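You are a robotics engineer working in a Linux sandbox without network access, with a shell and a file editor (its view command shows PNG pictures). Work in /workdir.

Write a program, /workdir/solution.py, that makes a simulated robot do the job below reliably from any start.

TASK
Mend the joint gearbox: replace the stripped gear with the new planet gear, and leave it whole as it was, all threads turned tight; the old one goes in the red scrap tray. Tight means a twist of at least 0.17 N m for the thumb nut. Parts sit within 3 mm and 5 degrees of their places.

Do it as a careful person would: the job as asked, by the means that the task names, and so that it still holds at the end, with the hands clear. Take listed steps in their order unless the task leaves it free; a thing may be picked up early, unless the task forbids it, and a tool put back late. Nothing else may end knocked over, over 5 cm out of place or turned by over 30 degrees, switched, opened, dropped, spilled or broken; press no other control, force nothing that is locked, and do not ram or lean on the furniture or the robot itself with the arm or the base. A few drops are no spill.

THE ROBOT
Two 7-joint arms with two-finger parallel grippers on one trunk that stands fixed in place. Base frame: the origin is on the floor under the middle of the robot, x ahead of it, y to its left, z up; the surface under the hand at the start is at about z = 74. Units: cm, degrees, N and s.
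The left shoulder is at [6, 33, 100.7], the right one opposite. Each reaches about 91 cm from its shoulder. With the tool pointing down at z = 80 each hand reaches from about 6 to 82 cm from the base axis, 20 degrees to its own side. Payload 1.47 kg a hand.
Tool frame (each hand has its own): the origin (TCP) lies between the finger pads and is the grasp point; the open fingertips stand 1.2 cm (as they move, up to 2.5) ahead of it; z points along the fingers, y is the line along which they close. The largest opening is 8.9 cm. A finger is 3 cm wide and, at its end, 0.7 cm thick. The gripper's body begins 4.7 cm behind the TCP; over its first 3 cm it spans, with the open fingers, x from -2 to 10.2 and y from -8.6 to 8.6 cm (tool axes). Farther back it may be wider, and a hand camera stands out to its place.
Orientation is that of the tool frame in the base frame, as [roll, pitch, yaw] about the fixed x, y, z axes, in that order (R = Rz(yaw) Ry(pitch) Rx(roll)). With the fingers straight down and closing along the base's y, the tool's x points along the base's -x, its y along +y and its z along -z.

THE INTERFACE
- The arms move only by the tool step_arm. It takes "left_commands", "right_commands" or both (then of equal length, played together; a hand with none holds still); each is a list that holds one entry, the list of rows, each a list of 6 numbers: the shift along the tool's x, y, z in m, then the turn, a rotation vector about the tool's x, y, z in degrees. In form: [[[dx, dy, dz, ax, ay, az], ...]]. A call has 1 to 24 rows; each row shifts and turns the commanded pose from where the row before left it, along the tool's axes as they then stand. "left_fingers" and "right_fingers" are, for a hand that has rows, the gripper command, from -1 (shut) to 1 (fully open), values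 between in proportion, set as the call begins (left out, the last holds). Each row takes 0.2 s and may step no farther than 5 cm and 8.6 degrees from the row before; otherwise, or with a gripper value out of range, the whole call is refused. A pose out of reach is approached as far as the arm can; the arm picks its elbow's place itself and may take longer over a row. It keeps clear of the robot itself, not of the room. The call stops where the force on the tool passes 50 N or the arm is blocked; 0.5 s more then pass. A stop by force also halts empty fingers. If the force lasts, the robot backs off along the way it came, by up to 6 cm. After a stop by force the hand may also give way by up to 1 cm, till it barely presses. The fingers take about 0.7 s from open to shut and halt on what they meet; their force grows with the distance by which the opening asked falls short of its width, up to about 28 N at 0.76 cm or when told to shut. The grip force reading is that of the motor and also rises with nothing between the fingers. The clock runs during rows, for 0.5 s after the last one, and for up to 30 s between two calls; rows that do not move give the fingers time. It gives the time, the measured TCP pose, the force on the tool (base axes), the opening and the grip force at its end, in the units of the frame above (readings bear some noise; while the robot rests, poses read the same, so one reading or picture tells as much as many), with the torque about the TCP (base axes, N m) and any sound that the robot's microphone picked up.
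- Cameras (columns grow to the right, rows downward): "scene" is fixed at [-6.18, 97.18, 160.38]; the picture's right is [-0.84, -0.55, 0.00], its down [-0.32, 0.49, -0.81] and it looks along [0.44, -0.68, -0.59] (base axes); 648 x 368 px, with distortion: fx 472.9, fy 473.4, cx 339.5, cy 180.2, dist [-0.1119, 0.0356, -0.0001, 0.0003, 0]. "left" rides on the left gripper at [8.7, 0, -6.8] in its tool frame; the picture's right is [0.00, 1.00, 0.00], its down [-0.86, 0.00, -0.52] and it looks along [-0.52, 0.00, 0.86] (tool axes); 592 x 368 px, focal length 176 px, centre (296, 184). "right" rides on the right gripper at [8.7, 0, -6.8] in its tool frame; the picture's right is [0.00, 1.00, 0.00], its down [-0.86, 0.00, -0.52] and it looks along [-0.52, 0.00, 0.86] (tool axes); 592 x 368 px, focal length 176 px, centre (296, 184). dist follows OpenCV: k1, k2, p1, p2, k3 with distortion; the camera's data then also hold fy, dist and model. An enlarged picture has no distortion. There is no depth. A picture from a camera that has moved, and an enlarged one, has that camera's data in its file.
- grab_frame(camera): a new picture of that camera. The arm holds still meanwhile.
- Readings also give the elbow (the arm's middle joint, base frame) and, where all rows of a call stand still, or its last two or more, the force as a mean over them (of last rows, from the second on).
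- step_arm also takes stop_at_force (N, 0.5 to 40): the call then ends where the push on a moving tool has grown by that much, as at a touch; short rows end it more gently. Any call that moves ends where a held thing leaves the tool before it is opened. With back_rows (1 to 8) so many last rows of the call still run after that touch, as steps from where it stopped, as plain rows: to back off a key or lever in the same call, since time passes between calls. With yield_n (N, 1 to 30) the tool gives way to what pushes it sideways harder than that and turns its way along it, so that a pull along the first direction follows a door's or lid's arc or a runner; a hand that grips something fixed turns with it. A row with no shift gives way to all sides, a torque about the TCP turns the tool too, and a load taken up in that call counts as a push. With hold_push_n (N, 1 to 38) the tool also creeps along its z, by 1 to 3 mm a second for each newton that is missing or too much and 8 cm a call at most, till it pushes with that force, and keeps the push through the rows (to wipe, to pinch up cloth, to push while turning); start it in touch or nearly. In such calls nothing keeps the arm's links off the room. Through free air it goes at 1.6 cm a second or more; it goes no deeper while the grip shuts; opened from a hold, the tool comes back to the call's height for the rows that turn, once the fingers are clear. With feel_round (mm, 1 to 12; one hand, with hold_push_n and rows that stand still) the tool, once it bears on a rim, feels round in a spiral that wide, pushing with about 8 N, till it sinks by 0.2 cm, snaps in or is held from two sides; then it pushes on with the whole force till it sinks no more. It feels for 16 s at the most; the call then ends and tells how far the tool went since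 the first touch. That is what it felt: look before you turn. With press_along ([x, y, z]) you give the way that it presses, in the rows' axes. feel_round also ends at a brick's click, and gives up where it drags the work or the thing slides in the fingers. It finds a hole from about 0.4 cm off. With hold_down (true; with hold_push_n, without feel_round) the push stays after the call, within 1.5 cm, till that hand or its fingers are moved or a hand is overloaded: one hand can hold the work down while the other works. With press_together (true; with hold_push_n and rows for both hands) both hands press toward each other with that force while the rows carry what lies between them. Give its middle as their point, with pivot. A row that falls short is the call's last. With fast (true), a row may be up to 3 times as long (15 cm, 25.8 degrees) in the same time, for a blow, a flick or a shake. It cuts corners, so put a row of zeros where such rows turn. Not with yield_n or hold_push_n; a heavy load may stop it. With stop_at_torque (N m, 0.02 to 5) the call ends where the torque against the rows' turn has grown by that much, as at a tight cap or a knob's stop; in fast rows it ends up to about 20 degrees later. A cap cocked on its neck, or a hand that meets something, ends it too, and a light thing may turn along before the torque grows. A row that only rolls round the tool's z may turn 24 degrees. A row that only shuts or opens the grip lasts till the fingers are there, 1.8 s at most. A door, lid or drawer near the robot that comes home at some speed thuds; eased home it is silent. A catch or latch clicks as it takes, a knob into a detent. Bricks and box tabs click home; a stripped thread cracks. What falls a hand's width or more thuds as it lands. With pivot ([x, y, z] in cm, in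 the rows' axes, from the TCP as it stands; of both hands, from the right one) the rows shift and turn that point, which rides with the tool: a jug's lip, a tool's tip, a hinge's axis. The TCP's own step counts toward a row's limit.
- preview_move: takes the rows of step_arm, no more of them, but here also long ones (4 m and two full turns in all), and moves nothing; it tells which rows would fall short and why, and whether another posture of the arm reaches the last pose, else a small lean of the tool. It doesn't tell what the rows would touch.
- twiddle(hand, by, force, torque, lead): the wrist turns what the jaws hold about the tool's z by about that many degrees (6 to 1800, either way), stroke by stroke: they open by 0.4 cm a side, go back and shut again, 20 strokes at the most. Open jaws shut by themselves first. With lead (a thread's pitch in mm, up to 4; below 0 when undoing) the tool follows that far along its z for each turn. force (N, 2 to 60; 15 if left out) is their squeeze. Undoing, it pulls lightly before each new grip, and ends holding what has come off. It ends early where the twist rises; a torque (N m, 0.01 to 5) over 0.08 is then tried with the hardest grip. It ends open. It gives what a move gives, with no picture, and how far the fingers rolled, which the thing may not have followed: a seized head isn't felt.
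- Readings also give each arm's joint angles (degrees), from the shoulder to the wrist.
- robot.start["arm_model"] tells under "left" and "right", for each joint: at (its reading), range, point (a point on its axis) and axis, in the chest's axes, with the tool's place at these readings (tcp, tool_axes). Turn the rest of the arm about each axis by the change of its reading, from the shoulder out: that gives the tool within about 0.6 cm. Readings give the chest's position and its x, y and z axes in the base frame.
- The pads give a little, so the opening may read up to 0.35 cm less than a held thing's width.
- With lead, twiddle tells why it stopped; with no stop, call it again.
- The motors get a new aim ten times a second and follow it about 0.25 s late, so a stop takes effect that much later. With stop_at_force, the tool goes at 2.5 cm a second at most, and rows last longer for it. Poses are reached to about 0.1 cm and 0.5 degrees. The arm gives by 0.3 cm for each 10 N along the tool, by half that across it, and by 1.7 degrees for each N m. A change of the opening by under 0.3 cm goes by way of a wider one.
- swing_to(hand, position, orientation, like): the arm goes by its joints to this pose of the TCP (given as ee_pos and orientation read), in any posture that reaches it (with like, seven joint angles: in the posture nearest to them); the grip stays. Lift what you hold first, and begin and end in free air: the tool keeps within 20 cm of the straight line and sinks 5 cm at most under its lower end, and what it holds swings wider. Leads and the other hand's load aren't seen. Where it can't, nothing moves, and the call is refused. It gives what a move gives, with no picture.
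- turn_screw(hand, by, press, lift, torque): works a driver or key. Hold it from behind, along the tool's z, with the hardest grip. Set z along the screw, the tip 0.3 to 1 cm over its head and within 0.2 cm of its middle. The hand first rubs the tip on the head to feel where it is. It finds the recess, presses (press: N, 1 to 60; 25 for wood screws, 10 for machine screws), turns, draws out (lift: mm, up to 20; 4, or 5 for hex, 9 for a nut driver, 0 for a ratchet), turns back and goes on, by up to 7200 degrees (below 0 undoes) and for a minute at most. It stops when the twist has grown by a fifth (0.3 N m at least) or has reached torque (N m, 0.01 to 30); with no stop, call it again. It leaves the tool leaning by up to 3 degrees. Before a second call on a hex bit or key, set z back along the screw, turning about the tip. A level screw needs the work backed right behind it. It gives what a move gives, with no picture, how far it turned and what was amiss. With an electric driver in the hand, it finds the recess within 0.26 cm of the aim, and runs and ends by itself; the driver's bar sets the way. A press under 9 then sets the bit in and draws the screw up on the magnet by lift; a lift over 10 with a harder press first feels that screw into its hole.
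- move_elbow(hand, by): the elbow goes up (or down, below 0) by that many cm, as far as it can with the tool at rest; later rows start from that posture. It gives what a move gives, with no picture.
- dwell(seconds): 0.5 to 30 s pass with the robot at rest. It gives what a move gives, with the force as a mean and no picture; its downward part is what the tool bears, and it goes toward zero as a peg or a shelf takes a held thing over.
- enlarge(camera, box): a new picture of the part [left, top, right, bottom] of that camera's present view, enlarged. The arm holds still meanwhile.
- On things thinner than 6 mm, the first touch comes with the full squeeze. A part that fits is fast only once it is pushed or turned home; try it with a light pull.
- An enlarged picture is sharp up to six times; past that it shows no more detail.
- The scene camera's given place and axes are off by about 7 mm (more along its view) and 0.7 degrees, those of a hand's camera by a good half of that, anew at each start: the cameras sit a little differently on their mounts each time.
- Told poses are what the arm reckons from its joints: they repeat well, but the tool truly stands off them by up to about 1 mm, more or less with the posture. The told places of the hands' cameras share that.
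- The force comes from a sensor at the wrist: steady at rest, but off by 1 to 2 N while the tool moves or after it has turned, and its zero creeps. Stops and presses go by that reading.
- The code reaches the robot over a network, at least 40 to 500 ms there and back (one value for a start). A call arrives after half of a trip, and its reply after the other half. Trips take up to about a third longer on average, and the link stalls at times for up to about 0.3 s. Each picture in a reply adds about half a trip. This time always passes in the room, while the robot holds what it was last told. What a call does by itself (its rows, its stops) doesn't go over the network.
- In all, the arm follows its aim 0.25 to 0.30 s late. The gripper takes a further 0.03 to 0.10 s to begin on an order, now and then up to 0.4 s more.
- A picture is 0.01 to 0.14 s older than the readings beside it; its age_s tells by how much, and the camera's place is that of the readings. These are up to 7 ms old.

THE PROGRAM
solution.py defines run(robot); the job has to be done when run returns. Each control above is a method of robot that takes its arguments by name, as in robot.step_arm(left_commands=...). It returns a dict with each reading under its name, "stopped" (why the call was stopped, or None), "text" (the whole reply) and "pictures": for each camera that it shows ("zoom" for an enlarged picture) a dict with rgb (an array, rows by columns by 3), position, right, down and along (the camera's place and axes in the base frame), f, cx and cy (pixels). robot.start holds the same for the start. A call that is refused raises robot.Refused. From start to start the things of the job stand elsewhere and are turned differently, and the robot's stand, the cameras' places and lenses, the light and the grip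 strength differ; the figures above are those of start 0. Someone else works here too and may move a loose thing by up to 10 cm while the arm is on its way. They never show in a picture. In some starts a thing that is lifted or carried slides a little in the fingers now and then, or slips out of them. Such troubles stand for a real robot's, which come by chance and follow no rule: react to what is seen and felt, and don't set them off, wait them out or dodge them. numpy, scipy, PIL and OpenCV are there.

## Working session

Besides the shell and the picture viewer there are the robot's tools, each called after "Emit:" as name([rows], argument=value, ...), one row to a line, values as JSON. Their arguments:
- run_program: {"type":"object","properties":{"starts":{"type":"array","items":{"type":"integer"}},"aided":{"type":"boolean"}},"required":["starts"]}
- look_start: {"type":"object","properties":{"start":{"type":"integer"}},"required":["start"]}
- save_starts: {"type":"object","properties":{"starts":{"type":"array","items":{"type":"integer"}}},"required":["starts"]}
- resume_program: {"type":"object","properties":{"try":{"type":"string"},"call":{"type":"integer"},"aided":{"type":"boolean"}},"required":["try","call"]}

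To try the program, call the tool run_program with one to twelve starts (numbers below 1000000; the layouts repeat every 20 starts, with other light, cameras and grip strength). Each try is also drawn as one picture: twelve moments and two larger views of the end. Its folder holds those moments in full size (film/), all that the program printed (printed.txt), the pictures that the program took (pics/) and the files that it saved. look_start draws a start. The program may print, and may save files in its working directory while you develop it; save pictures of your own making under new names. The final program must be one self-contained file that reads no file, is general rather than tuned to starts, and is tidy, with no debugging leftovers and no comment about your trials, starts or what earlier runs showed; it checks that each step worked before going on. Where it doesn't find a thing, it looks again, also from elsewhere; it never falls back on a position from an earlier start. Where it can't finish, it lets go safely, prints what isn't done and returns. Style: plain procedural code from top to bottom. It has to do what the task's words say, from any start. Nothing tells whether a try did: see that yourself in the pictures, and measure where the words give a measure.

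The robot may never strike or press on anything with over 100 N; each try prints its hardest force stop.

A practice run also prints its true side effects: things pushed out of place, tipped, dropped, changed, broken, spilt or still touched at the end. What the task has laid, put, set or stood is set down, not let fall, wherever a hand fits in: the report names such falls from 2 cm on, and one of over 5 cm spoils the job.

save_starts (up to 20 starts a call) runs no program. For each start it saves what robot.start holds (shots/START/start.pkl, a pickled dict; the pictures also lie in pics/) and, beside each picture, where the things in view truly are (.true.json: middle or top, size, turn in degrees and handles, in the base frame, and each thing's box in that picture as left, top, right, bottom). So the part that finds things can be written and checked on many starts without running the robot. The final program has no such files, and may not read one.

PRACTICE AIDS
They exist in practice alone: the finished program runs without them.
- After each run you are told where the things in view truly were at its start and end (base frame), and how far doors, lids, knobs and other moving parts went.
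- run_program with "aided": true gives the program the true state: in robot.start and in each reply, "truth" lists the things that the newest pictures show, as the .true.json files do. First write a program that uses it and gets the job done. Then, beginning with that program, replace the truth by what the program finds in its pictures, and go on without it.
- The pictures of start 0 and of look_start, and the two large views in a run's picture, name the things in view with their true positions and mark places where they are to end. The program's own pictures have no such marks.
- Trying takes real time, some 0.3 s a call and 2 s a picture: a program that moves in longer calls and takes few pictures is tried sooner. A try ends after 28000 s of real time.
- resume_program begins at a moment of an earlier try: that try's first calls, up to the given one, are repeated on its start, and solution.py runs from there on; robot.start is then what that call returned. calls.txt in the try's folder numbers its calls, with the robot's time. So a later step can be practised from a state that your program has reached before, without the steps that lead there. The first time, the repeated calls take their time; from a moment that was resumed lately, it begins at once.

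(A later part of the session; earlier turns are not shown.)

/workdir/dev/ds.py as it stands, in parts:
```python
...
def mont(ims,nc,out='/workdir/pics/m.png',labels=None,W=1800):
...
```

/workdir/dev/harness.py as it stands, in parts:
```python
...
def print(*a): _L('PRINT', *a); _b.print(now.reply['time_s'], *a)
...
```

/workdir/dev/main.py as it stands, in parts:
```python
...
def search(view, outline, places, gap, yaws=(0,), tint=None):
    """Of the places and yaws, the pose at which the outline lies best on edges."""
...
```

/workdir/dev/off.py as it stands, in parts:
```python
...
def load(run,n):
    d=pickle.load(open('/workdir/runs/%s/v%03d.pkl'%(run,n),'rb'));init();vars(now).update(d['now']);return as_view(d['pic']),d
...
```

```bash
cd /workdir && cat > dev/rec.py <<'E'
import sys,re
run,name=sys.argv[1:3]; lo=float(sys.argv[3]) if len(sys.argv)>3 else 0; hi=float(sys.argv[4]) if len(sys.argv)>4 else 1e9
t=0; last=''; on=False; ctx=''; prevM=''
for l in open('/workdir/runs/%s/log.txt'%run):
    if l.startswith('  M'):
        t=float(l.split()[2]); prevM=l
    if 'PIC' in l:
        c=[x for x in re.findall(r"\('[^)]*\)",l) if name in x and not re.search(r'82\.[34]\d?\]',x)]
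        if c: last=' '.join(c).replace("'",'').replace(',','').replace(name,''); pic=l.split()[1]
    if not lo<=t<=hi: continue
    if re.match(r'<+ lies_near',l) or re.match(r'<+ stands_near True',l): print(int(t),'p'+pic,l.strip('<\n '),'| truth',last)
    elif re.match(r'<+ pick',l): print('   picked',re.sub(r' j .*','',prevM.strip())[2:])
    elif re.match(r'<+ lower',l): print('   lower',l.split()[-1],re.sub(r' j .*','',prevM.strip())[2:])
    elif l.startswith(('PRINT','DROP')): print(int(t),l.strip())
E
python3 dev/rec.py 011_start43 thumb 0 900; echo; python3 dev/rec.py 011_start41 thumb 0 780
```

```text
   lower 0.13 67 139.6 r step [41.42, 8.99, 77.03] [180.0, 0.1, -177.7] F [0.3, 0.3, 0.3] Mz 0.0 w 2.4
146 p15 stands_near True [41.43  8.98 74.  ]R(y0.0 t0.0)[0. 0. 1.] | truth ( [41.4 9.0 74.9] 179.0 0)
149 p16 stands_near True [41.43  8.98 74.  ]R(y0.0 t0.0)[0. 0. 1.] | truth ( [41.4 9.0 74.9] 179.0 0)
   lower 0.24 83 179.4 r step [39.97, 8.14, 76.77] [-179.6, -49.9, 29.7] F [0.0, -0.3, 0.0] Mz 0.0 w 2.35
186 DROP first thumb nut odd
213 p24 lies_near True [42.37  8.96 75.28]R(y84.0 t94.0)[-0.87 -0.49 -0.07] | truth ( [41.5 8.5 75.2] 120.0 90)
   picked 108 226.1 r step [40.88, 8.05, 77.37] [-179.9, 0.0, -150.4] F [0.0, 0.0, 0.1] Mz 0.0 w 2.4
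   lower 0.02 113 245.7 r step [35.71, 11.4, 77.24] [179.5, -50.3, 77.0] F [0.2, 0.2, 0.1] Mz -0.01 w 2.4
269 p31 lies_near True [36.4  12.62 75.1 ]R(y154.1 t85.7)[0.31 0.95 0.07] | truth ( [36.6 13.5 75.2] -19.0 90)
   picked 134 285.1 r step [36.8, 13.78, 76.97] [-179.9, -0.1, 71.8] F [0.0, 0.0, 0.0] Mz 0.0 w 2.4
   lower 0.15 139 301.6 r step [35.46, 11.63, 76.75] [179.8, -50.1, 56.6] F [0.1, 0.0, -0.2] Mz 0.03 w 2.4
326 p38 lies_near True [36.55 12.53 75.05]R(y-6.7 t83.5)[0.6  0.8  0.11] | truth ( [37.0 13.2 75.2] -38.0 90)
   picked 160 343.1 r step [37.28, 13.48, 76.93] [-179.9, 0.1, 53.2] F [-0.1, -0.2, -0.3] Mz 0.0 w 2.4
   lower 0.20 165 359.5 r step [35.45, 11.6, 76.75] [-180.0, -50.3, 56.5] F [-0.1, -0.1, 0.4] Mz -0.03 w 2.4
384 p45 lies_near True [35.85 12.88 75.07]R(y118.1 t83.9)[0.4  0.91 0.11] | truth ( [36.1 13.7 75.2] -25.0 90)
   picked 186 400.4 r step [36.62, 14.43, 76.92] [179.4, -0.3, 66.0] F [-0.3, 0.1, 0.2] Mz 0.0 w 2.35
   lower 0.06 191 417.1 r step [35.69, 12.23, 77.01] [179.7, -50.4, 56.8] F [-0.1, 0.1, 0.0] Mz 0.0 w 2.35
441 p52 lies_near True [36.34 13.   75.07]R(y144.2 t84.1)[0.52 0.85 0.1 ] | truth ( [36.7 13.8 75.2] -32.0 90)
   picked 212 457.9 r step [37.26, 14.47, 76.99] [-179.8, -0.3, 58.7] F [0.1, 0.2, 0.2] Mz 0.0 w 2.35
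   lower 0.10 217 474.7 r step [35.51, 12.22, 77.1] [-179.7, -49.9, 56.7] F [0.0, 0.1, 0.2] Mz -0.01 w 2.35
498 p59 lies_near True [36.24 12.98 75.07]R(y146.6 t84.3)[0.48 0.87 0.1 ] | truth ( [36.6 13.8 75.2] -30.0 90)
   picked 238 514.3 r step [37.07, 14.5, 76.87] [179.9, 0.2, 61.0] F [-0.4, -0.2, 0.1] Mz 0.0 w 2.4
   lower 0.08 243 530.9 r step [35.59, 12.34, 76.99] [179.8, -49.9, 56.8] F [0.0, -0.5, 0.4] Mz 0.02 w 2.4
537 PRINT Trying to recover: the first thumb nut does not stay upright.
560 p67 lies_near True [35.79 13.26 75.08]R(y-7.8 t85.2)[0.47 0.88 0.08] | truth ( [36.1 14.0 75.2] -29.0 90)
   picked 268 573.4 r step [36.57, 13.61, 77.51] [175.0, -0.2, 152.0] F [-0.1, 0.1, 0.0] Mz 0.0 w 1.85
   lower -0.01 273 589.1 r step [36.49, 7.27, 77.5] [179.9, 0.2, 151.7] F [-0.3, -0.1, -0.1] Mz 0.0 w 1.85
609 p74 lies_near True [35.63  6.87 75.08]R(y-19.7 t84.8)[0.44 0.89 0.09] | truth ( [36.0 7.7 75.2] -28.0 90)
   picked 294 624.7 r step [36.36, 8.4, 76.97] [180.0, -0.1, 63.9] F [0.2, 0.0, -0.1] Mz -0.01 w 2.4
   lower 0.05 299 641.8 r step [34.99, 6.33, 77.01] [-179.7, -50.2, 53.4] F [0.1, 0.0, 0.2] Mz 0.02 w 2.35
665 p81 lies_near True [35.64  7.15 75.06]R(y-29.5 t84.3)[0.61 0.78 0.1 ] | truth ( [36.1 7.9 75.2] -38.0 90)
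   picked 320 681.5 r step [36.46, 8.16, 76.88] [-180.0, -0.1, 52.2] F [0.0, 0.0, 0.1] Mz 0.0 w 2.35
   lower 0.14 325 698.2 r step [34.87, 6.11, 76.74] [-179.6, -49.7, 53.2] F [-0.3, -0.3, 0.4] Mz -0.03 w 2.35
722 p88 lies_near True [35.63  7.04 75.07]R(y134.2 t84.9)[0.61 0.78 0.09] | truth ( [36.1 7.7 75.2] -38.0 90)
   picked 346 738.3 r step [36.73, 8.37, 77.0] [-179.9, 0.3, 51.9] F [0.1, 0.3, -0.1] Mz 0.0 w 2.35
   lower 0.08 351 754.6 r step [35.05, 6.36, 77.07] [179.7, -50.1, 53.7] F [0.1, 0.0, 0.2] Mz 0.0 w 2.35
778 p95 lies_near True [35.62  7.29 75.06]R(y-6.2 t83.9)[0.6  0.79 0.11] | truth ( [36.1 8.0 75.2] -37.0 90)
   picked 372 793.4 r step [36.73, 8.72, 76.9] [-179.8, -0.1, 53.1] F [0.0, -0.2, 0.0] Mz 0.0 w 2.4
   lower 0.05 377 810.0 r step [35.17, 6.96, 77.05] [-179.9, -50.2, 54.1] F [-0.1, 0.0, 0.3] Mz -0.01 w 2.35
834 p102 lies_near True [35.65  7.72 75.1 ]R(y144.3 t85.6)[0.53 0.85 0.08] | truth ( [36.0 8.5 75.2] -34.0 90)
   picked 398 849.0 r step [36.35, 8.76, 77.04] [-180.0, 0.2, 58.1] F [0.1, -0.1, 0.1] Mz 0.0 w 2.35
   lower 0.11 403 865.2 r step [34.87, 6.55, 76.76] [179.4, -49.9, 54.5] F [-0.1, 0.1, 0.0] Mz -0.03 w 2.35
871 PRINT Trying to recover: the first thumb nut does not stay upright.
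899 p110 lies_near True [35.81  7.59 75.07]R(y-27.3 t84.5)[0.57 0.81 0.1 ] | truth ( [36.2 8.3 75.2] -37.0 90)

   lower 0.14 69 160.8 r step [51.49, 2.54, 77.04] [180.0, -0.1, 131.0] F [-0.2, -0.3, 0.4] Mz 0.0 w 2.4
169 p15 stands_near True [51.52  2.54 74.  ]R(y0.0 t0.0)[0. 0. 1.] | truth ( [51.5 2.5 74.9] 100.0 0)
172 p16 stands_near True [51.52  2.52 74.  ]R(y0.0 t0.0)[0. 0. 1.] | truth ( [51.5 2.5 74.9] 100.0 0)
   lower 0.31 85 203.7 r step [54.97, -2.39, 76.84] [-179.9, -50.1, 73.1] F [0.3, -0.2, 0.4] Mz 0.03 w 2.4
211 DROP first thumb nut odd
238 p24 lies_near True [56.82 -0.42 75.15]R(y-17.2 t90.3)[-0.3  -0.95 -0.01] | truth ( [56.5 -1.3 75.2] -16.0 90)
   picked 111 259.6 r step [56.29, -2.13, 76.74] [179.9, -0.2, -107.6] F [-0.2, -0.5, -0.1] Mz -0.01 w 2.36
   lower 0.05 117 283.0 r step [52.5, -6.67, 76.94] [179.7, -49.9, 90.2] F [0.1, 0.1, -0.2] Mz 0.01 w 2.36
312 p31 lies_near True [52.43 -6.03 75.16]R(y1.4 t90.2)[-0.03  1.   -0.  ] | truth ( [52.4 -5.1 75.2] -176.0 90)
   picked 138 329.0 r step [52.39, -4.83, 77.0] [180.0, -0.1, 91.9] F [-0.1, -0.1, 0.1] Mz 0.0 w 2.36
335 PRINT Trying to recover: the first thumb nut slipped out of the fingers.
369 p39 lies_near True [52.74 -6.14 75.17]R(y-124.0 t90.4)[ 0.01  1.   -0.01] | truth ( [52.7 -5.2 75.2] 0.0 90)
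   picked 162 386.4 r step [52.74, -4.39, 77.26] [-179.9, -0.1, 89.7] F [0.0, -0.2, 0.1] Mz 0.0 w 2.4
   lower 0.02 167 404.5 r step [55.12, 0.05, 77.21] [-179.6, -50.0, 94.2] F [0.0, -0.1, 0.3] Mz 0.0 w 2.4
433 p46 lies_near False [55.08  0.52 74.52]R(y94.9 t40.5)[-0.05  0.65  0.76] | truth ( [55.2 2.1 75.2] 0.0 90)
452 p52 lies_near True [55.14  1.15 75.22]R(y-4.2 t92.3)[ 0.01  1.   -0.04] | truth ( [55.2 2.1 75.2] 0.0 90)
   picked 200 469.2 r step [55.29, 2.3, 76.73] [179.9, -0.1, 89.5] F [0.1, 0.0, 0.1] Mz 0.0 w 2.36
   lower 0.27 205 489.0 r step [34.47, 12.92, 76.8] [179.9, -50.2, -2.6] F [0.1, 0.1, 0.1] Mz -0.01 w 2.36
519 p59 lies_near True [35.69 13.11 75.07]R(y82.9 t84.7)[1.   0.01 0.09] | truth ( [36.6 13.1 75.2] -90.0 90)
   picked 226 533.5 r step [37.25, 13.14, 76.96] [-179.9, -25.1, -179.4] F [0.0, 0.3, 0.3] Mz -0.01 w 2.4
   lower 0.01 231 551.2 r step [35.41, 13.04, 77.05] [-179.9, 0.0, -179.4] F [-0.1, 0.0, 0.2] Mz 0.01 w 2.4
577 p66 lies_near True [34.5  13.32 74.79]R(y-64.4 t67.5)[0.91 0.19 0.38] | truth ( [35.4 13.5 75.1] -122.0 61)
   picked 252 591.6 r step [36.01, 13.61, 77.12] [-179.8, -25.3, -168.5] F [0.2, 0.1, 0.0] Mz 0.0 w 2.36
   lower -0.03 257 608.9 r step [34.28, 13.49, 77.25] [-179.9, 0.2, -168.5] F [0.0, 0.0, 0.3] Mz 0.0 w 2.36
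617 p67 stands_near True [33.44 13.34 74.  ]R(y0.0 t0.0)[0. 0. 1.] | truth ( [33.5 13.3 74.9] -142.0 0)
   picked 265 628.5 r step [33.39, 13.32, 76.93] [179.9, -0.1, -168.6] F [-0.1, 0.1, -0.1] Mz -0.02 w 2.36
628 PRINT recovered first thumb nut
639 p69 stands_near True [33.48 13.37 74.  ]R(y0.0 t0.0)[0. 0. 1.] | truth ( [33.5 13.3 74.9] -142.0 0)
   picked 275 649.6 r step [33.45, 13.35, 76.95] [-180.0, -0.1, -168.6] F [-0.1, 0.2, 0.2] Mz -0.01 w 2.36
664 DROP first thumb nut table
695 p78 lies_near False [31.75 12.42 81.84]R(y16.8 t44.8)[0.59 0.38 0.71] | truth ( [40.6 24.3 75.2] -47.0 90)
719 p85 lies_near False [31.75 12.42 81.84]R(y16.8 t44.8)[0.59 0.38 0.71] | truth ( [40.6 24.3 75.2] -47.0 90)
740 p91 lies_near False [31.75 12.42 81.84]R(y16.8 t44.8)[0.59 0.38 0.71] | truth ( [40.6 24.3 75.2] -47.0 90)
763 p97 lies_near False [31.75 12.42 81.84]R(y16.8 t44.8)[0.59 0.38 0.71] | truth ( [40.6 24.3 75.2] -47.0 90)
763 PRINT Trying to recover: the first thumb nut is not to be found.
```

```bash
cd /workdir && python3 dev/rec.py 011_start43 thumb 2240 2700 | grep -v "stands_near\|lower" | cut -c1-200; echo; python3 dev/rec.py 011_start45 thumb 1970 2400 | grep -v "stands_near\|lower"| cut -c1-200; echo;  python3 dev/rec.py 011_start55 thumb 660 1250 | grep -v "stands_near\|lower"| cut -c1-200; for s in 49 50 53 57 58; do echo; python3 dev/rec.py 011_start$s thumb 440 720 | grep -v "stands_near\|lower"| cut -c1-200 | head -8; done
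```

```text
   picked 1054 2249.5 r step [34.7, 12.72, 76.72] [-180.0, 0.0, 118.9] F [-0.1, 0.0, 0.0] Mz -0.01 w 2.4
2260 DROP first thumb nut box
2277 p279 lies_near False [48.41 -0.33 84.79]R(y1.8 t22.3)[ 0.18 -0.33  0.93] | truth ( [51.7 0.2 79.7] 94.0 144)
2291 p284 lies_near True [51.44  0.51 80.44]R(y99.0 t147.1)[ 0.33 -0.43 -0.84] | truth ( [51.7 0.2 79.7] 94.0 144)
2291 PRINT Trying to recover: the first thumb nut lies under the keeper plate.
   picked 1184 2520.6 r step [50.2, -4.64, 84.34] [179.8, -0.1, 150.1] F [-0.2, -0.3, 0.7] Mz 0.0 w 1.6
2562 p303 lies_near False [51.44  0.51 80.44]R(y99.0 t147.1)[ 0.33 -0.43 -0.84] | truth ( [51.6 0.2 79.7] 93.0 145) ( [38.1 6.1 74.9] 180.0 0) ( [39.1 -16.5 74.9] 150.0 0)
2577 p308 lies_near True [51.36  0.42 80.47]R(y-25.0 t150.9)[ 0.37 -0.31 -0.87] | truth ( [51.6 0.2 79.7] 93.0 145) ( [38.1 6.1 74.9] 180.0 0) ( [39.1 -16.5 74.9] 150.0 0)
2591 PRINT Trying to take off the first thumb nut: the fingers met something on their way to the first thumb nut.
2615 p315 lies_near False [51.36  0.42 80.47]R(y-25.0 t150.9)[ 0.37 -0.31 -0.87] | truth ( [51.6 0.2 79.7] 93.0 144) ( [38.1 6.1 74.9] 180.0 0) ( [39.1 -16.5 74.9] 150.0 0)
2628 p320 lies_near True [51.36  0.42 80.43]R(y172.7 t150.0)[ 0.38 -0.33 -0.87] | truth ( [51.6 0.2 79.7] 93.0 144) ( [38.1 6.1 74.9] 180.0 0) ( [39.1 -16.5 74.9] 150.0 0)
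2639 PRINT Trying to take off the first thumb nut: the fingers met something on their way to the first thumb nut.
2661 p327 lies_near False [51.36  0.42 80.43]R(y172.7 t150.0)[ 0.38 -0.33 -0.87] | truth ( [51.6 0.2 79.7] 93.0 144) ( [38.1 6.1 74.9] 180.0 0) ( [39.1 -16.5 74.9] 150.0 0)
2674 p332 lies_near True [51.33  0.47 80.43]R(y72.2 t146.1)[ 0.39 -0.4  -0.83] | truth ( [51.6 0.2 79.7] 93.0 144) ( [38.1 6.1 74.9] 180.0 0) ( [39.1 -16.5 74.9] 150.0 0)
2687 PRINT Trying to take off the first thumb nut: the fingers met something on their way to the first thumb nut.

   picked 929 1984.5 r step [38.15, 9.13, 76.98] [-179.9, 0.1, 172.5] F [0.1, 0.1, 0.2] Mz -0.01 w 2.37
1995 DROP first thumb nut box
2013 p243 lies_near False [ 45.7  -10.21  84.81]R(y0.4 t20.9)[ 0.35 -0.05  0.93] | truth ( [46.2 -9.9 79.2] 56.0 0)
2026 p248 lies_near True [46.06 -9.92 80.7 ]R(y-153.4 t167.9)[ 0.2  -0.06 -0.98] | truth ( [46.2 -9.9 79.2] 56.0 0)
2026 PRINT Trying to recover: the first thumb nut lies under the keeper plate.
   picked 1063 2262.5 r step [50.83, -9.26, 84.32] [-179.9, 0.1, 149.8] F [0.3, -0.1, 0.6] Mz 0.01 w 1.59
2305 p267 lies_near False [46.06 -9.92 80.7 ]R(y-153.4 t167.9)[ 0.2  -0.06 -0.98] | truth ( [46.2 -9.9 79.2] 56.0 0) ( [42.5 4.6 74.9] 160.0 0) ( [39.0 -20.0 74.9] 132.0 0)
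2318 p272 lies_near True [46.05 -9.96 80.72]R(y-113.2 t168.3)[ 0.2  -0.02 -0.98] | truth ( [46.2 -9.9 79.2] 56.0 0) ( [42.5 4.6 74.9] 160.0 0) ( [39.0 -20.0 74.9] 132.0 0)
2332 PRINT Trying to take off the first thumb nut: the fingers did not close on the first thumb nut.
2354 p279 lies_near False [46.05 -9.96 80.72]R(y-113.2 t168.3)[ 0.2  -0.02 -0.98] | truth ( [46.3 -10.8 79.2] 61.0 0) ( [42.5 4.6 74.9] 160.0 0) ( [39.0 -20.0 74.9] 132.0 0)
2368 p284 lies_near True [ 46.18 -10.86  80.72]R(y-31.5 t170.8)[ 0.16 -0.   -0.99] | truth ( [46.3 -10.8 79.2] 61.0 0) ( [42.5 4.6 74.9] 160.0 0) ( [39.0 -20.0 74.9] 132.0 0)
2379 PRINT Trying to take off the first thumb nut: the fingers did not close on the first thumb nut.

   picked 319 664.9 l step [33.87, -1.23, 76.94] [-179.8, -0.1, -179.9] F [0.1, 0.1, 0.2] Mz 0.01 w 2.37
676 DROP first thumb nut box
734 p88 lies_near False [56.    2.53 84.72]R(y-0.2 t15.0)[ 0.26 -0.    0.97] | truth ( [58.5 2.1 79.2] 79.0 180)
746 p93 lies_near True [58.36  2.17 80.23]R(y-20.9 t172.6)[ 0.13 -0.02 -0.99] | truth ( [58.5 2.1 79.2] 79.0 180)
746 PRINT Trying to recover: the first thumb nut lies under the keeper plate.
   picked 474 984.5 l step [55.85, 6.15, 84.26] [179.6, 0.2, -150.0] F [-0.6, 0.4, 0.1] Mz -0.01 w 1.6
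1039 p114 lies_near False [58.36  2.17 80.23]R(y-20.9 t172.6)[ 0.13 -0.02 -0.99] | truth ( [58.5 2.1 79.2] 79.0 180) ( [42.0 14.6 74.9] 114.0 0) ( [40.6 1.0 74.9] 116.0 0)
1051 p119 lies_near True [58.39  2.13 80.23]R(y-173.4 t173.0)[ 0.12 -0.01 -0.99] | truth ( [58.5 2.1 79.2] 79.0 180) ( [42.0 14.6 74.9] 114.0 0) ( [40.6 1.0 74.9] 116.0 0)
1060 PRINT Trying to take off the first thumb nut: the fingers met something on their way to the first thumb nut.
1081 p126 lies_near False [58.39  2.13 80.23]R(y-173.4 t173.0)[ 0.12 -0.01 -0.99] | truth ( [58.5 2.1 79.2] 79.0 180) ( [42.0 14.6 74.9] 114.0 0) ( [40.6 1.0 74.9] 116.0 0)
1094 p131 lies_near True [58.35  2.12 80.24]R(y104.4 t171.8)[ 0.14  0.01 -0.99] | truth ( [58.5 2.1 79.2] 79.0 180) ( [42.0 14.6 74.9] 114.0 0) ( [40.6 1.0 74.9] 116.0 0)
1104 PRINT Trying to take off the first thumb nut: the fingers met something on their way to the first thumb nut.
1125 p138 lies_near False [58.35  2.12 80.24]R(y104.4 t171.8)[ 0.14  0.01 -0.99] | truth ( [58.5 2.1 79.2] 78.0 180) ( [42.0 14.6 74.9] 114.0 0) ( [40.6 1.0 74.9] 116.0 0)
1140 p143 lies_near True [58.35  2.13 80.23]R(y70.6 t172.4)[ 0.13 -0.02 -0.99] | truth ( [58.5 2.1 79.2] 78.0 180) ( [42.0 14.6 74.9] 114.0 0) ( [40.6 1.0 74.9] 116.0 0)
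   picked 578 1151.0 r step [57.93, 2.13, 82.27] [-179.8, -0.1, 171.2] F [-0.3, -0.2, 0.9] Mz 0.0 w 1.6
1193 p150 lies_near True [40.67  8.52 75.86]R(y112.8 t177.0)[ 0.05 -0.01 -1.  ] | truth ( [40.7 8.5 74.9] -62.0 180) ( [42.0 14.6 74.9] 114.0 0) ( [40.6 1.0 74.9] 116.0 0)
1219 p158 lies_near True [40.61  8.51 75.89]R(y24.5 t175.2)[ 0.08 -0.01 -1.  ] | truth ( [40.7 8.5 74.9] -62.0 180) ( [42.0 14.6 74.9] 114.0 0) ( [40.6 1.0 74.9] 116.0 0)
   picked 624 1234.3 r step [40.73, 9.11, 77.76] [179.9, -0.3, 82.3] F [-0.4, -0.2, 3.0] Mz -0.01 w 1.6
1238 PRINT Trying to recover: the first thumb nut slipped out of the fingers.

   picked 212 473.9 r step [40.27, -18.55, 76.97] [179.9, 0.1, 119.8] F [-0.3, -0.1, 0.3] Mz -0.01 w 2.4
484 DROP first thumb nut box
504 p41 lies_near False [31.61 -7.83 84.81]R(y0.9 t15.5)[ 0.13 -0.23  0.96] | truth ( [32.3 -10.3 79.8] -80.0 129) ( [31.1 -22.0 74.9] 126.0 0) ( [45.1 -13.0 74.9] 38.0 0)
520 p46 lies_near True [32.06 -9.87 80.46]R(y-159.4 t141.5)[ 0.32 -0.54 -0.78] | truth ( [32.3 -10.3 79.8] -80.0 129) ( [31.1 -22.0 74.9] 126.0 0) ( [45.1 -13.0 74.9] 38.0 0)
535 PRINT Trying to recover: the fingers met something on their way to the first thumb nut.
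561 p53 lies_near False [32.06 -9.87 80.46]R(y-159.4 t141.5)[ 0.32 -0.54 -0.78] | truth ( [32.3 -10.3 79.8] -80.0 129) ( [31.1 -22.0 74.9] 126.0 0) ( [45.1 -13.0 74.9] 38.0 0)
575 p58 lies_near True [31.97 -9.92 80.48]R(y63.1 t142.6)[ 0.37 -0.48 -0.79] | truth ( [32.3 -10.3 79.8] -80.0 129) ( [31.1 -22.0 74.9] 126.0 0) ( [45.1 -13.0 74.9] 38.0 0)
585 PRINT Trying to recover: the fingers met something on their way to the first thumb nut.

   picked 188 470.9 r step [38.07, -15.54, 84.26] [179.8, 0.4, 150.0] F [0.4, 0.4, 0.1] Mz -0.03 w 1.59
   picked 208 517.0 r step [34.62, -13.34, 82.28] [-180.0, 0.3, 165.0] F [0.1, 0.0, 0.4] Mz 0.0 w 2.18
   picked 226 563.6 r step [51.35, -6.01, 76.93] [180.0, -0.1, 15.7] F [-0.1, 0.0, 0.0] Mz 0.0 w 2.41
575 DROP first thumb nut box
601 p44 lies_near False [ 42.98 -17.37  84.98]R(y-1.8 t23.9)[-0.39 -0.11  0.91] | truth ( [42.8 -17.2 79.4] 145.0 17) ( [34.5 0.5 74.9] 178.0 0) ( [41.6 0.5 74.9] 180.0 0)
619 p49 lies_near True [ 43.01 -17.39  78.56]R(y141.5 t19.4)[-0.26  0.21  0.94] | truth ( [42.8 -17.2 79.4] 145.0 17) ( [34.5 0.5 74.9] 178.0 0) ( [41.6 0.5 74.9] 180.0 0)
629 PRINT Trying to recover: the fingers met something on their way to the first thumb nut.
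658 p56 lies_near False [ 43.01 -17.39  78.56]R(y141.5 t19.4)[-0.26  0.21  0.94] | truth ( [42.8 -17.3 79.4] 143.0 16) ( [34.5 0.5 74.9] 178.0 0) ( [41.6 0.5 74.9] 180.0 0)

454 PRINT Trying to lay the stripped gear in the scrap tray: the fingers met something on their way to the stripped gear.
   picked 228 476.4 l step [41.43, -8.88, 82.14] [179.8, -0.1, -179.8] F [0.0, 1.5, 0.4] Mz 0.0 w 2.21
   picked 246 514.6 l step [46.6, 4.89, 76.89] [180.0, -0.1, -104.7] F [-0.1, 0.2, 0.1] Mz -0.01 w 2.37
524 DROP first thumb nut box
557 p54 lies_near False [ 46.35 -13.86  84.92]R(y-1.2 t23.4)[0.1  0.39 0.92] | truth ( [49.5 -12.8 79.8] 28.0 135) ( [40.1 4.5 74.9] 179.0 0) ( [39.5 -27.0 74.9] 150.0 0)
570 p59 lies_near True [ 49.16 -12.7   80.54]R(y171.1 t149.9)[ 0.45 -0.23 -0.87] | truth ( [49.5 -12.8 79.8] 28.0 135) ( [40.1 4.5 74.9] 179.0 0) ( [39.5 -27.0 74.9] 150.0 0)
584 PRINT Trying to recover: the fingers met something on their way to the first thumb nut.
608 p66 lies_near False [ 49.16 -12.7   80.54]R(y171.1 t149.9)[ 0.45 -0.23 -0.87] | truth ( [49.5 -12.8 79.8] 28.0 135) ( [40.1 4.5 74.9] 179.0 0) ( [39.5 -27.0 74.9] 150.0 0)

   picked 174 465.3 r step [30.79, -6.11, 84.23] [-180.0, 0.1, 179.9] F [-0.1, 0.1, 0.0] Mz 0.0 w 1.6
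   picked 194 511.3 r step [29.07, -2.49, 82.15] [179.7, 0.0, -164.9] F [0.5, -1.5, 0.4] Mz 0.0 w 2.16
   picked 212 557.1 r step [47.0, -6.3, 77.0] [-179.6, 0.0, 165.1] F [0.2, 0.0, 0.0] Mz 0.01 w 2.4
568 DROP first thumb nut box
596 p41 lies_near False [33.33 -9.12 84.71]R(y0.1 t8.8)[ 0.15 -0.05  0.99] | truth ( [32.3 -10.6 79.2] -35.0 180) ( [30.1 10.1 74.9] 117.0 0) ( [31.0 -22.4 74.9] 116.0 0)
614 p46 lies_near True [ 32.23 -10.57  80.19]R(y18.2 t175.0)[ 0.09 -0.01 -1.  ] | truth ( [32.3 -10.6 79.2] -35.0 180) ( [30.1 10.1 74.9] 117.0 0) ( [31.0 -22.4 74.9] 116.0 0)
   picked 246 626.4 r step [31.51, -9.94, 82.13] [-180.0, 25.0, 141.4] F [-0.1, -1.2, 4.1] Mz -0.01 w 1.6
680 p53 lies_near True [40.51 13.93 75.07]R(y52.3 t84.4)[ 0.98 -0.19  0.1 ] | truth ( [41.3 13.8 75.2] -102.0 90) ( [30.1 10.1 74.9] 117.0 0) ( [31.0 -22.4 74.9] 116.0 0)

   picked 238 484.6 r step [46.49, 7.98, 76.99] [-179.8, -0.3, 90.1] F [0.0, -0.2, 0.1] Mz 0.0 w 2.4
494 DROP first thumb nut box
510 p52 lies_near False [50.89 -5.36 84.75]R(y0.0 t4.7)[-0.01 -0.08  1.  ] | truth ( [49.9 -5.8 79.5] 104.0 90) ( [41.0 3.0 74.9] 143.0 0) ( [39.9 -15.9 74.9] 112.0 0)
523 p57 lies_near True [50.94 -5.63 79.58]R(y24.6 t93.8)[-0.97 -0.23 -0.07] | truth ( [49.9 -5.8 79.5] 104.0 90) ( [41.0 3.0 74.9] 143.0 0) ( [39.9 -15.9 74.9] 112.0 0)
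   picked 272 533.5 r step [49.84, -5.52, 81.66] [175.8, 24.8, 101.8] F [-0.5, 0.1, 1.0] Mz -0.01 w 1.83
570 p64 lies_near True [46.49  6.86 75.28]R(y32.1 t94.0)[-0.68  0.73 -0.07] | truth ( [45.8 7.5 75.2] 43.0 90) ( [41.0 3.0 74.9] 143.0 0) ( [39.9 -15.9 74.9] 112.0 0)
   picked 298 584.7 r step [45.37, 7.99, 76.91] [-179.5, 24.8, 133.4] F [0.4, 0.2, 0.4] Mz 0.0 w 2.37
   picked 311 620.7 r step [41.33, 9.43, 76.87] [-179.8, -0.4, 10.2] F [0.1, 0.0, 0.1] Mz 0.0 w 2.37
```

```bash
cd /workdir && cat dev/off.py dev/ds.py dev/rep.py; for s in 43 45 55 49 50 53; do grep -B3 "PRINT.*\(met something\|did not close\)" runs/011_start$s/log.txt | grep "  M" | tail -4 | cut -c1-150; echo; done
```

```text
from ds import *
import main
from main import *
np.set_printoptions(precision=2,suppress=True,linewidth=170)
def init():
    nuts = [new_part(f"{which} thumb nut", NUT, "gold", k) for k, which in enumerate(("first", "second", "third"))]
    plate = new_part("keeper plate", PLATE, "red", None)
    old, new = new_part("stripped gear", GEAR, "brown", None), new_part("new gear", GEAR, "cream", None)
    vars(now).update(hand='right', held=None, mount={},balance={hand: np.ones(3, np.float32) for hand in SHOULDER}, random=np.random.default_rng(0),
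        map=grid(np.array([50, -5, TABLE]), 45, 0.5), box=None, box_yaw=0.0, tray=None,nuts=nuts, plate=plate, old=old, new=new, parts=[old, new, plate, *nuts])
def bal(s):
    colours = sample(as_view(s['pic']), grid(at_height(LOOKOUTS[0], TABLE), 18, 0.5)).reshape(-1, 3)
    colours = colours[colours.min(1) > 50]
    now.balance['right'] = now.balance['right'] * np.median(colours.mean(1, keepdims=True) / colours, 0)
def load(run,n):
    d=pickle.load(open('/workdir/runs/%s/v%03d.pkl'%(run,n),'rb'));init();vars(now).update(d['now']);return as_view(d['pic']),d
def draw(view,model,pos,rot,im=None,col=(0,255,0),k=1):
    if im is None: im=cv2.resize(np.clip(view['image'],0,255).astype(np.uint8),None,fx=k,fy=k,interpolation=cv2.INTER_CUBIC)
    pts=visible_edges(view,model,pos,rot)[0] if model.shape[1]>3 else model
    for u in project(view,pos+pts@rot.T): cv2.circle(im,tuple(int(x) for x in np.round(((u+.5)*k-.5)*16)),12,col,-1,cv2.LINE_AA,4)
    return im
import pickle,glob,numpy as np,cv2
from PIL import Image
def shots(name,runs='008'):
    out=[]
    for f in sorted(glob.glob('/workdir/runs/%s_start*/shot_*_%s.pkl'%(runs,name))):
        s=pickle.load(open(f,'rb'));s['file']=f;s['id']=f.split('/')[-2][-7:].replace('start','s').replace('_','')+'_'+f.split('shot_')[1][:3];out.append(s)
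    return out
def mont(ims,nc,out='/workdir/pics/m.png',labels=None,W=1800):
    w=max(i.shape[1] for i in ims);h=max(i.shape[0] for i in ims)
    M=np.zeros((h*((len(ims)+nc-1)//nc),w*nc,3),np.uint8)
    for k,i in enumerate(ims):
        i=np.ascontiguousarray(np.clip(i,0,255).astype(np.uint8))
        if i.ndim==2:i=np.dstack([i]*3)
        if labels: cv2.putText(i,str(labels[k]),(2,12),0,.45,(0,255,0),1)
        M[h*(k//nc):h*(k//nc)+i.shape[0],w*(k%nc):w*(k%nc)+i.shape[1]]=i
    if M.shape[1]>W: M=cv2.resize(M,(W,M.shape[0]*W//M.shape[1]),interpolation=cv2.INTER_AREA)
    Image.fromarray(M).save(out)
def cview(s):
    import vis
    M=pickle.load(open('/workdir/dev/mounts.pkl','rb'))
    return vis.make_view(s['pic'],M[s['file'].rsplit('/',1)[0]][:6])
def tr(s,name): return [t for t in s['truth'] if t['name']==name]
def rep(a,b,f='/workdir/dev/main.py'):
    s=open(f).read();assert s.count(a)==1,(s.count(a),a);open(f,'w').write(s.replace(a,b))
def fn(name,text,f='/workdir/dev/main.py'):
    import re
    s=open(f).read();m=re.search(r'^def %s\(.*?(?=^\n\n(def |# ---)|\Z)'%name,s,re.S|re.M);assert m,name
    open(f,'w').write(s[:m.start()]+(text.strip('\n')+'\n'+s[m.end():] if text else s[m.end()+2:]))
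  M 1346 2794.7 r step [52.15, -0.37, 82.24] [-179.5, 24.9, -48.1] F [-0.7, -1.1, 1.1] Mz -0.01 w 3.35 j 24 32 4 60 e 122.61 stopped in row 16 (right 
  M 1375 2841.3 r step [51.39, 0.05, 87.46] [179.8, 0.0, -24.5] F [0.4, 0.5, -0.3] Mz -0.01 w 3.35 j 34 23 2 61 e 125.7
  M 1376 2842.7 r step [51.85, -0.07, 87.03] [179.8, 0.0, -48.2] F [0.5, -0.1, -0.5] Mz 0.0 w 3.35 j 37 24 -2 83 e 125.42
  M 1377 2846.3 r step [51.87, -0.07, 81.95] [179.8, 0.0, -48.2] F [-0.2, -0.5, 0.2] Mz -0.01 w 3.35 j 37 28 -2 83 e 124.1 stopped in row 15 (right ha

  M 1225 2511.5 r step [46.07, -11.15, 83.1] [176.2, -4.2, 23.9] F [0.3, 0.0, -0.1] Mz 0.0 w 3.59 j 8 8 22 16 e 128.99 stopped in row 12 (right hand):
  M 1254 2555.7 r step [45.85, -10.75, 87.1] [-179.7, -0.2, 113.5] F [-0.3, -0.1, 0.2] Mz 0.02 w 2.63 j 6 6 23 -82 e 129.4
  M 1255 2559.1 r step [45.88, -10.77, 82.65] [179.9, 0.1, 113.9] F [0.1, -0.8, 0.3] Mz 0.0 w 2.63 j 7 10 22 -80 e 128.6
  M 1256 2560.2 r step [45.85, -10.7, 82.67] [179.9, 0.2, 114.1] F [0.1, 0.1, -0.1] Mz 0.0 w 0.0 j 7 11 22 -80 e 128.6

  M 516 1057.2 r step [57.97, 2.4, 87.08] [-179.6, -0.2, 145.6] F [-0.4, -0.7, 0.5] Mz -0.03 w 2.56 j 16 39 25 -102 e 120.5
  M 517 1060.8 r step [58.09, 2.37, 82.67] [179.3, 0.2, 145.6] F [0.0, -0.2, 0.6] Mz 0.0 w 2.56 j 16 41 24 -101 e 119.51 stopped in row 14 (right hand
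  M 546 1101.3 r step [57.95, 2.3, 87.01] [179.9, 0.1, 153.9] F [0.1, 0.1, -0.4] Mz 0.01 w 2.56 j 15 39 27 -109 e 120.6
  M 547 1104.7 r step [58.03, 2.37, 82.7] [179.5, 0.2, 154.0] F [-0.1, -0.2, 0.3] Mz -0.02 w 2.56 j 15 42 26 -108 e 119.39 stopped in row 13 (right ha

  M 367 730.5 r step [32.64, -10.81, 82.35] [-179.9, -25.0, 124.0] F [-0.6, -0.4, 0.9] Mz 0.0 w 3.44 j 21 -5 8 -126 e 130.28 stopped in row 16 (right 
  M 396 776.9 r step [31.26, -10.09, 88.3] [164.1, -9.9, -1.2] F [-1.3, 1.2, 0.8] Mz 0.04 w 3.36 j -28 -53 75 21 e 119.3
  M 397 779.4 r step [32.26, -10.22, 87.38] [-179.8, -24.6, -59.9] F [-1.0, 0.7, 0.6] Mz 0.06 w 3.36 j -32 -61 80 77 e 115.81
  M 398 783.4 r step [32.37, -10.29, 81.95] [-179.8, -25.2, -59.9] F [0.1, -0.2, 0.2] Mz 0.02 w 3.36 j -36 -57 91 80 e 116.7 stopped in row 16 (right 

  M 378 853.8 r step [42.2, -17.17, 87.02] [161.9, 3.0, 79.8] F [-1.6, 0.2, 1.3] Mz 0.0 w 3.59 j -15 -17 45 -48 e 129.8
  M 379 857.6 r step [42.21, -17.13, 82.52] [161.8, 2.8, 79.5] F [0.1, -0.1, 1.1] Mz 0.0 w 3.59 j -27 -8 54 -34 e 130.11 stopped in row 14 (right hand
  M 409 913.2 r step [42.24, -17.12, 87.09] [164.1, 4.8, 77.9] F [0.3, 0.1, 0.0] Mz -0.01 w 3.59 j -10 -14 39 -42 e 130.1
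  M 410 916.9 r step [42.41, -17.0, 82.59] [164.5, 5.1, 78.0] F [-0.3, -0.1, 0.9] Mz 0.01 w 3.59 j -15 -4 43 -30 e 130.2 stopped in row 14 (right hand

  M 408 771.9 r step [49.33, -12.7, 87.36] [179.9, 24.9, 156.0] F [0.2, -0.4, -0.1] Mz 0.01 w 3.35 j 7 3 24 -93 e 129.71
  M 409 775.7 r step [49.44, -12.65, 82.3] [179.5, 25.1, 155.8] F [-0.3, -0.3, 2.3] Mz -0.03 w 3.35 j 8 10 21 -82 e 128.69 stopped in row 16 (right ha
  M 438 815.5 r step [49.45, -12.67, 87.36] [-179.9, 24.9, 148.3] F [-0.5, -0.1, 0.0] Mz 0.04 w 3.41 j 11 4 21 -86 e 129.5
  M 439 819.5 r step [49.49, -12.69, 81.93] [179.9, 25.0, 147.7] F [0.0, 0.2, 0.8] Mz -0.03 w 3.41 j 12 12 19 -75 e 128.28 stopped in row 16 (right ha
```

```bash
cd /workdir/dev && cat > t.py <<'E'
from off import *
ims=[];L=[]
for r,ps in (('43',(304,306,308)),('45',(268,270,272)),('55',(115,117,119)),('49',(42,44,46)),('50',(45,47,49)),('53',(55,57,59))):
    for p in ps:
        v,d=load('011_start'+r,p); ims.append(v['image']); L.append(r+' %d'%p)
mont(ims,3,labels=L,W=1500)
E
python3 t.py
```

```text
(no output)
```

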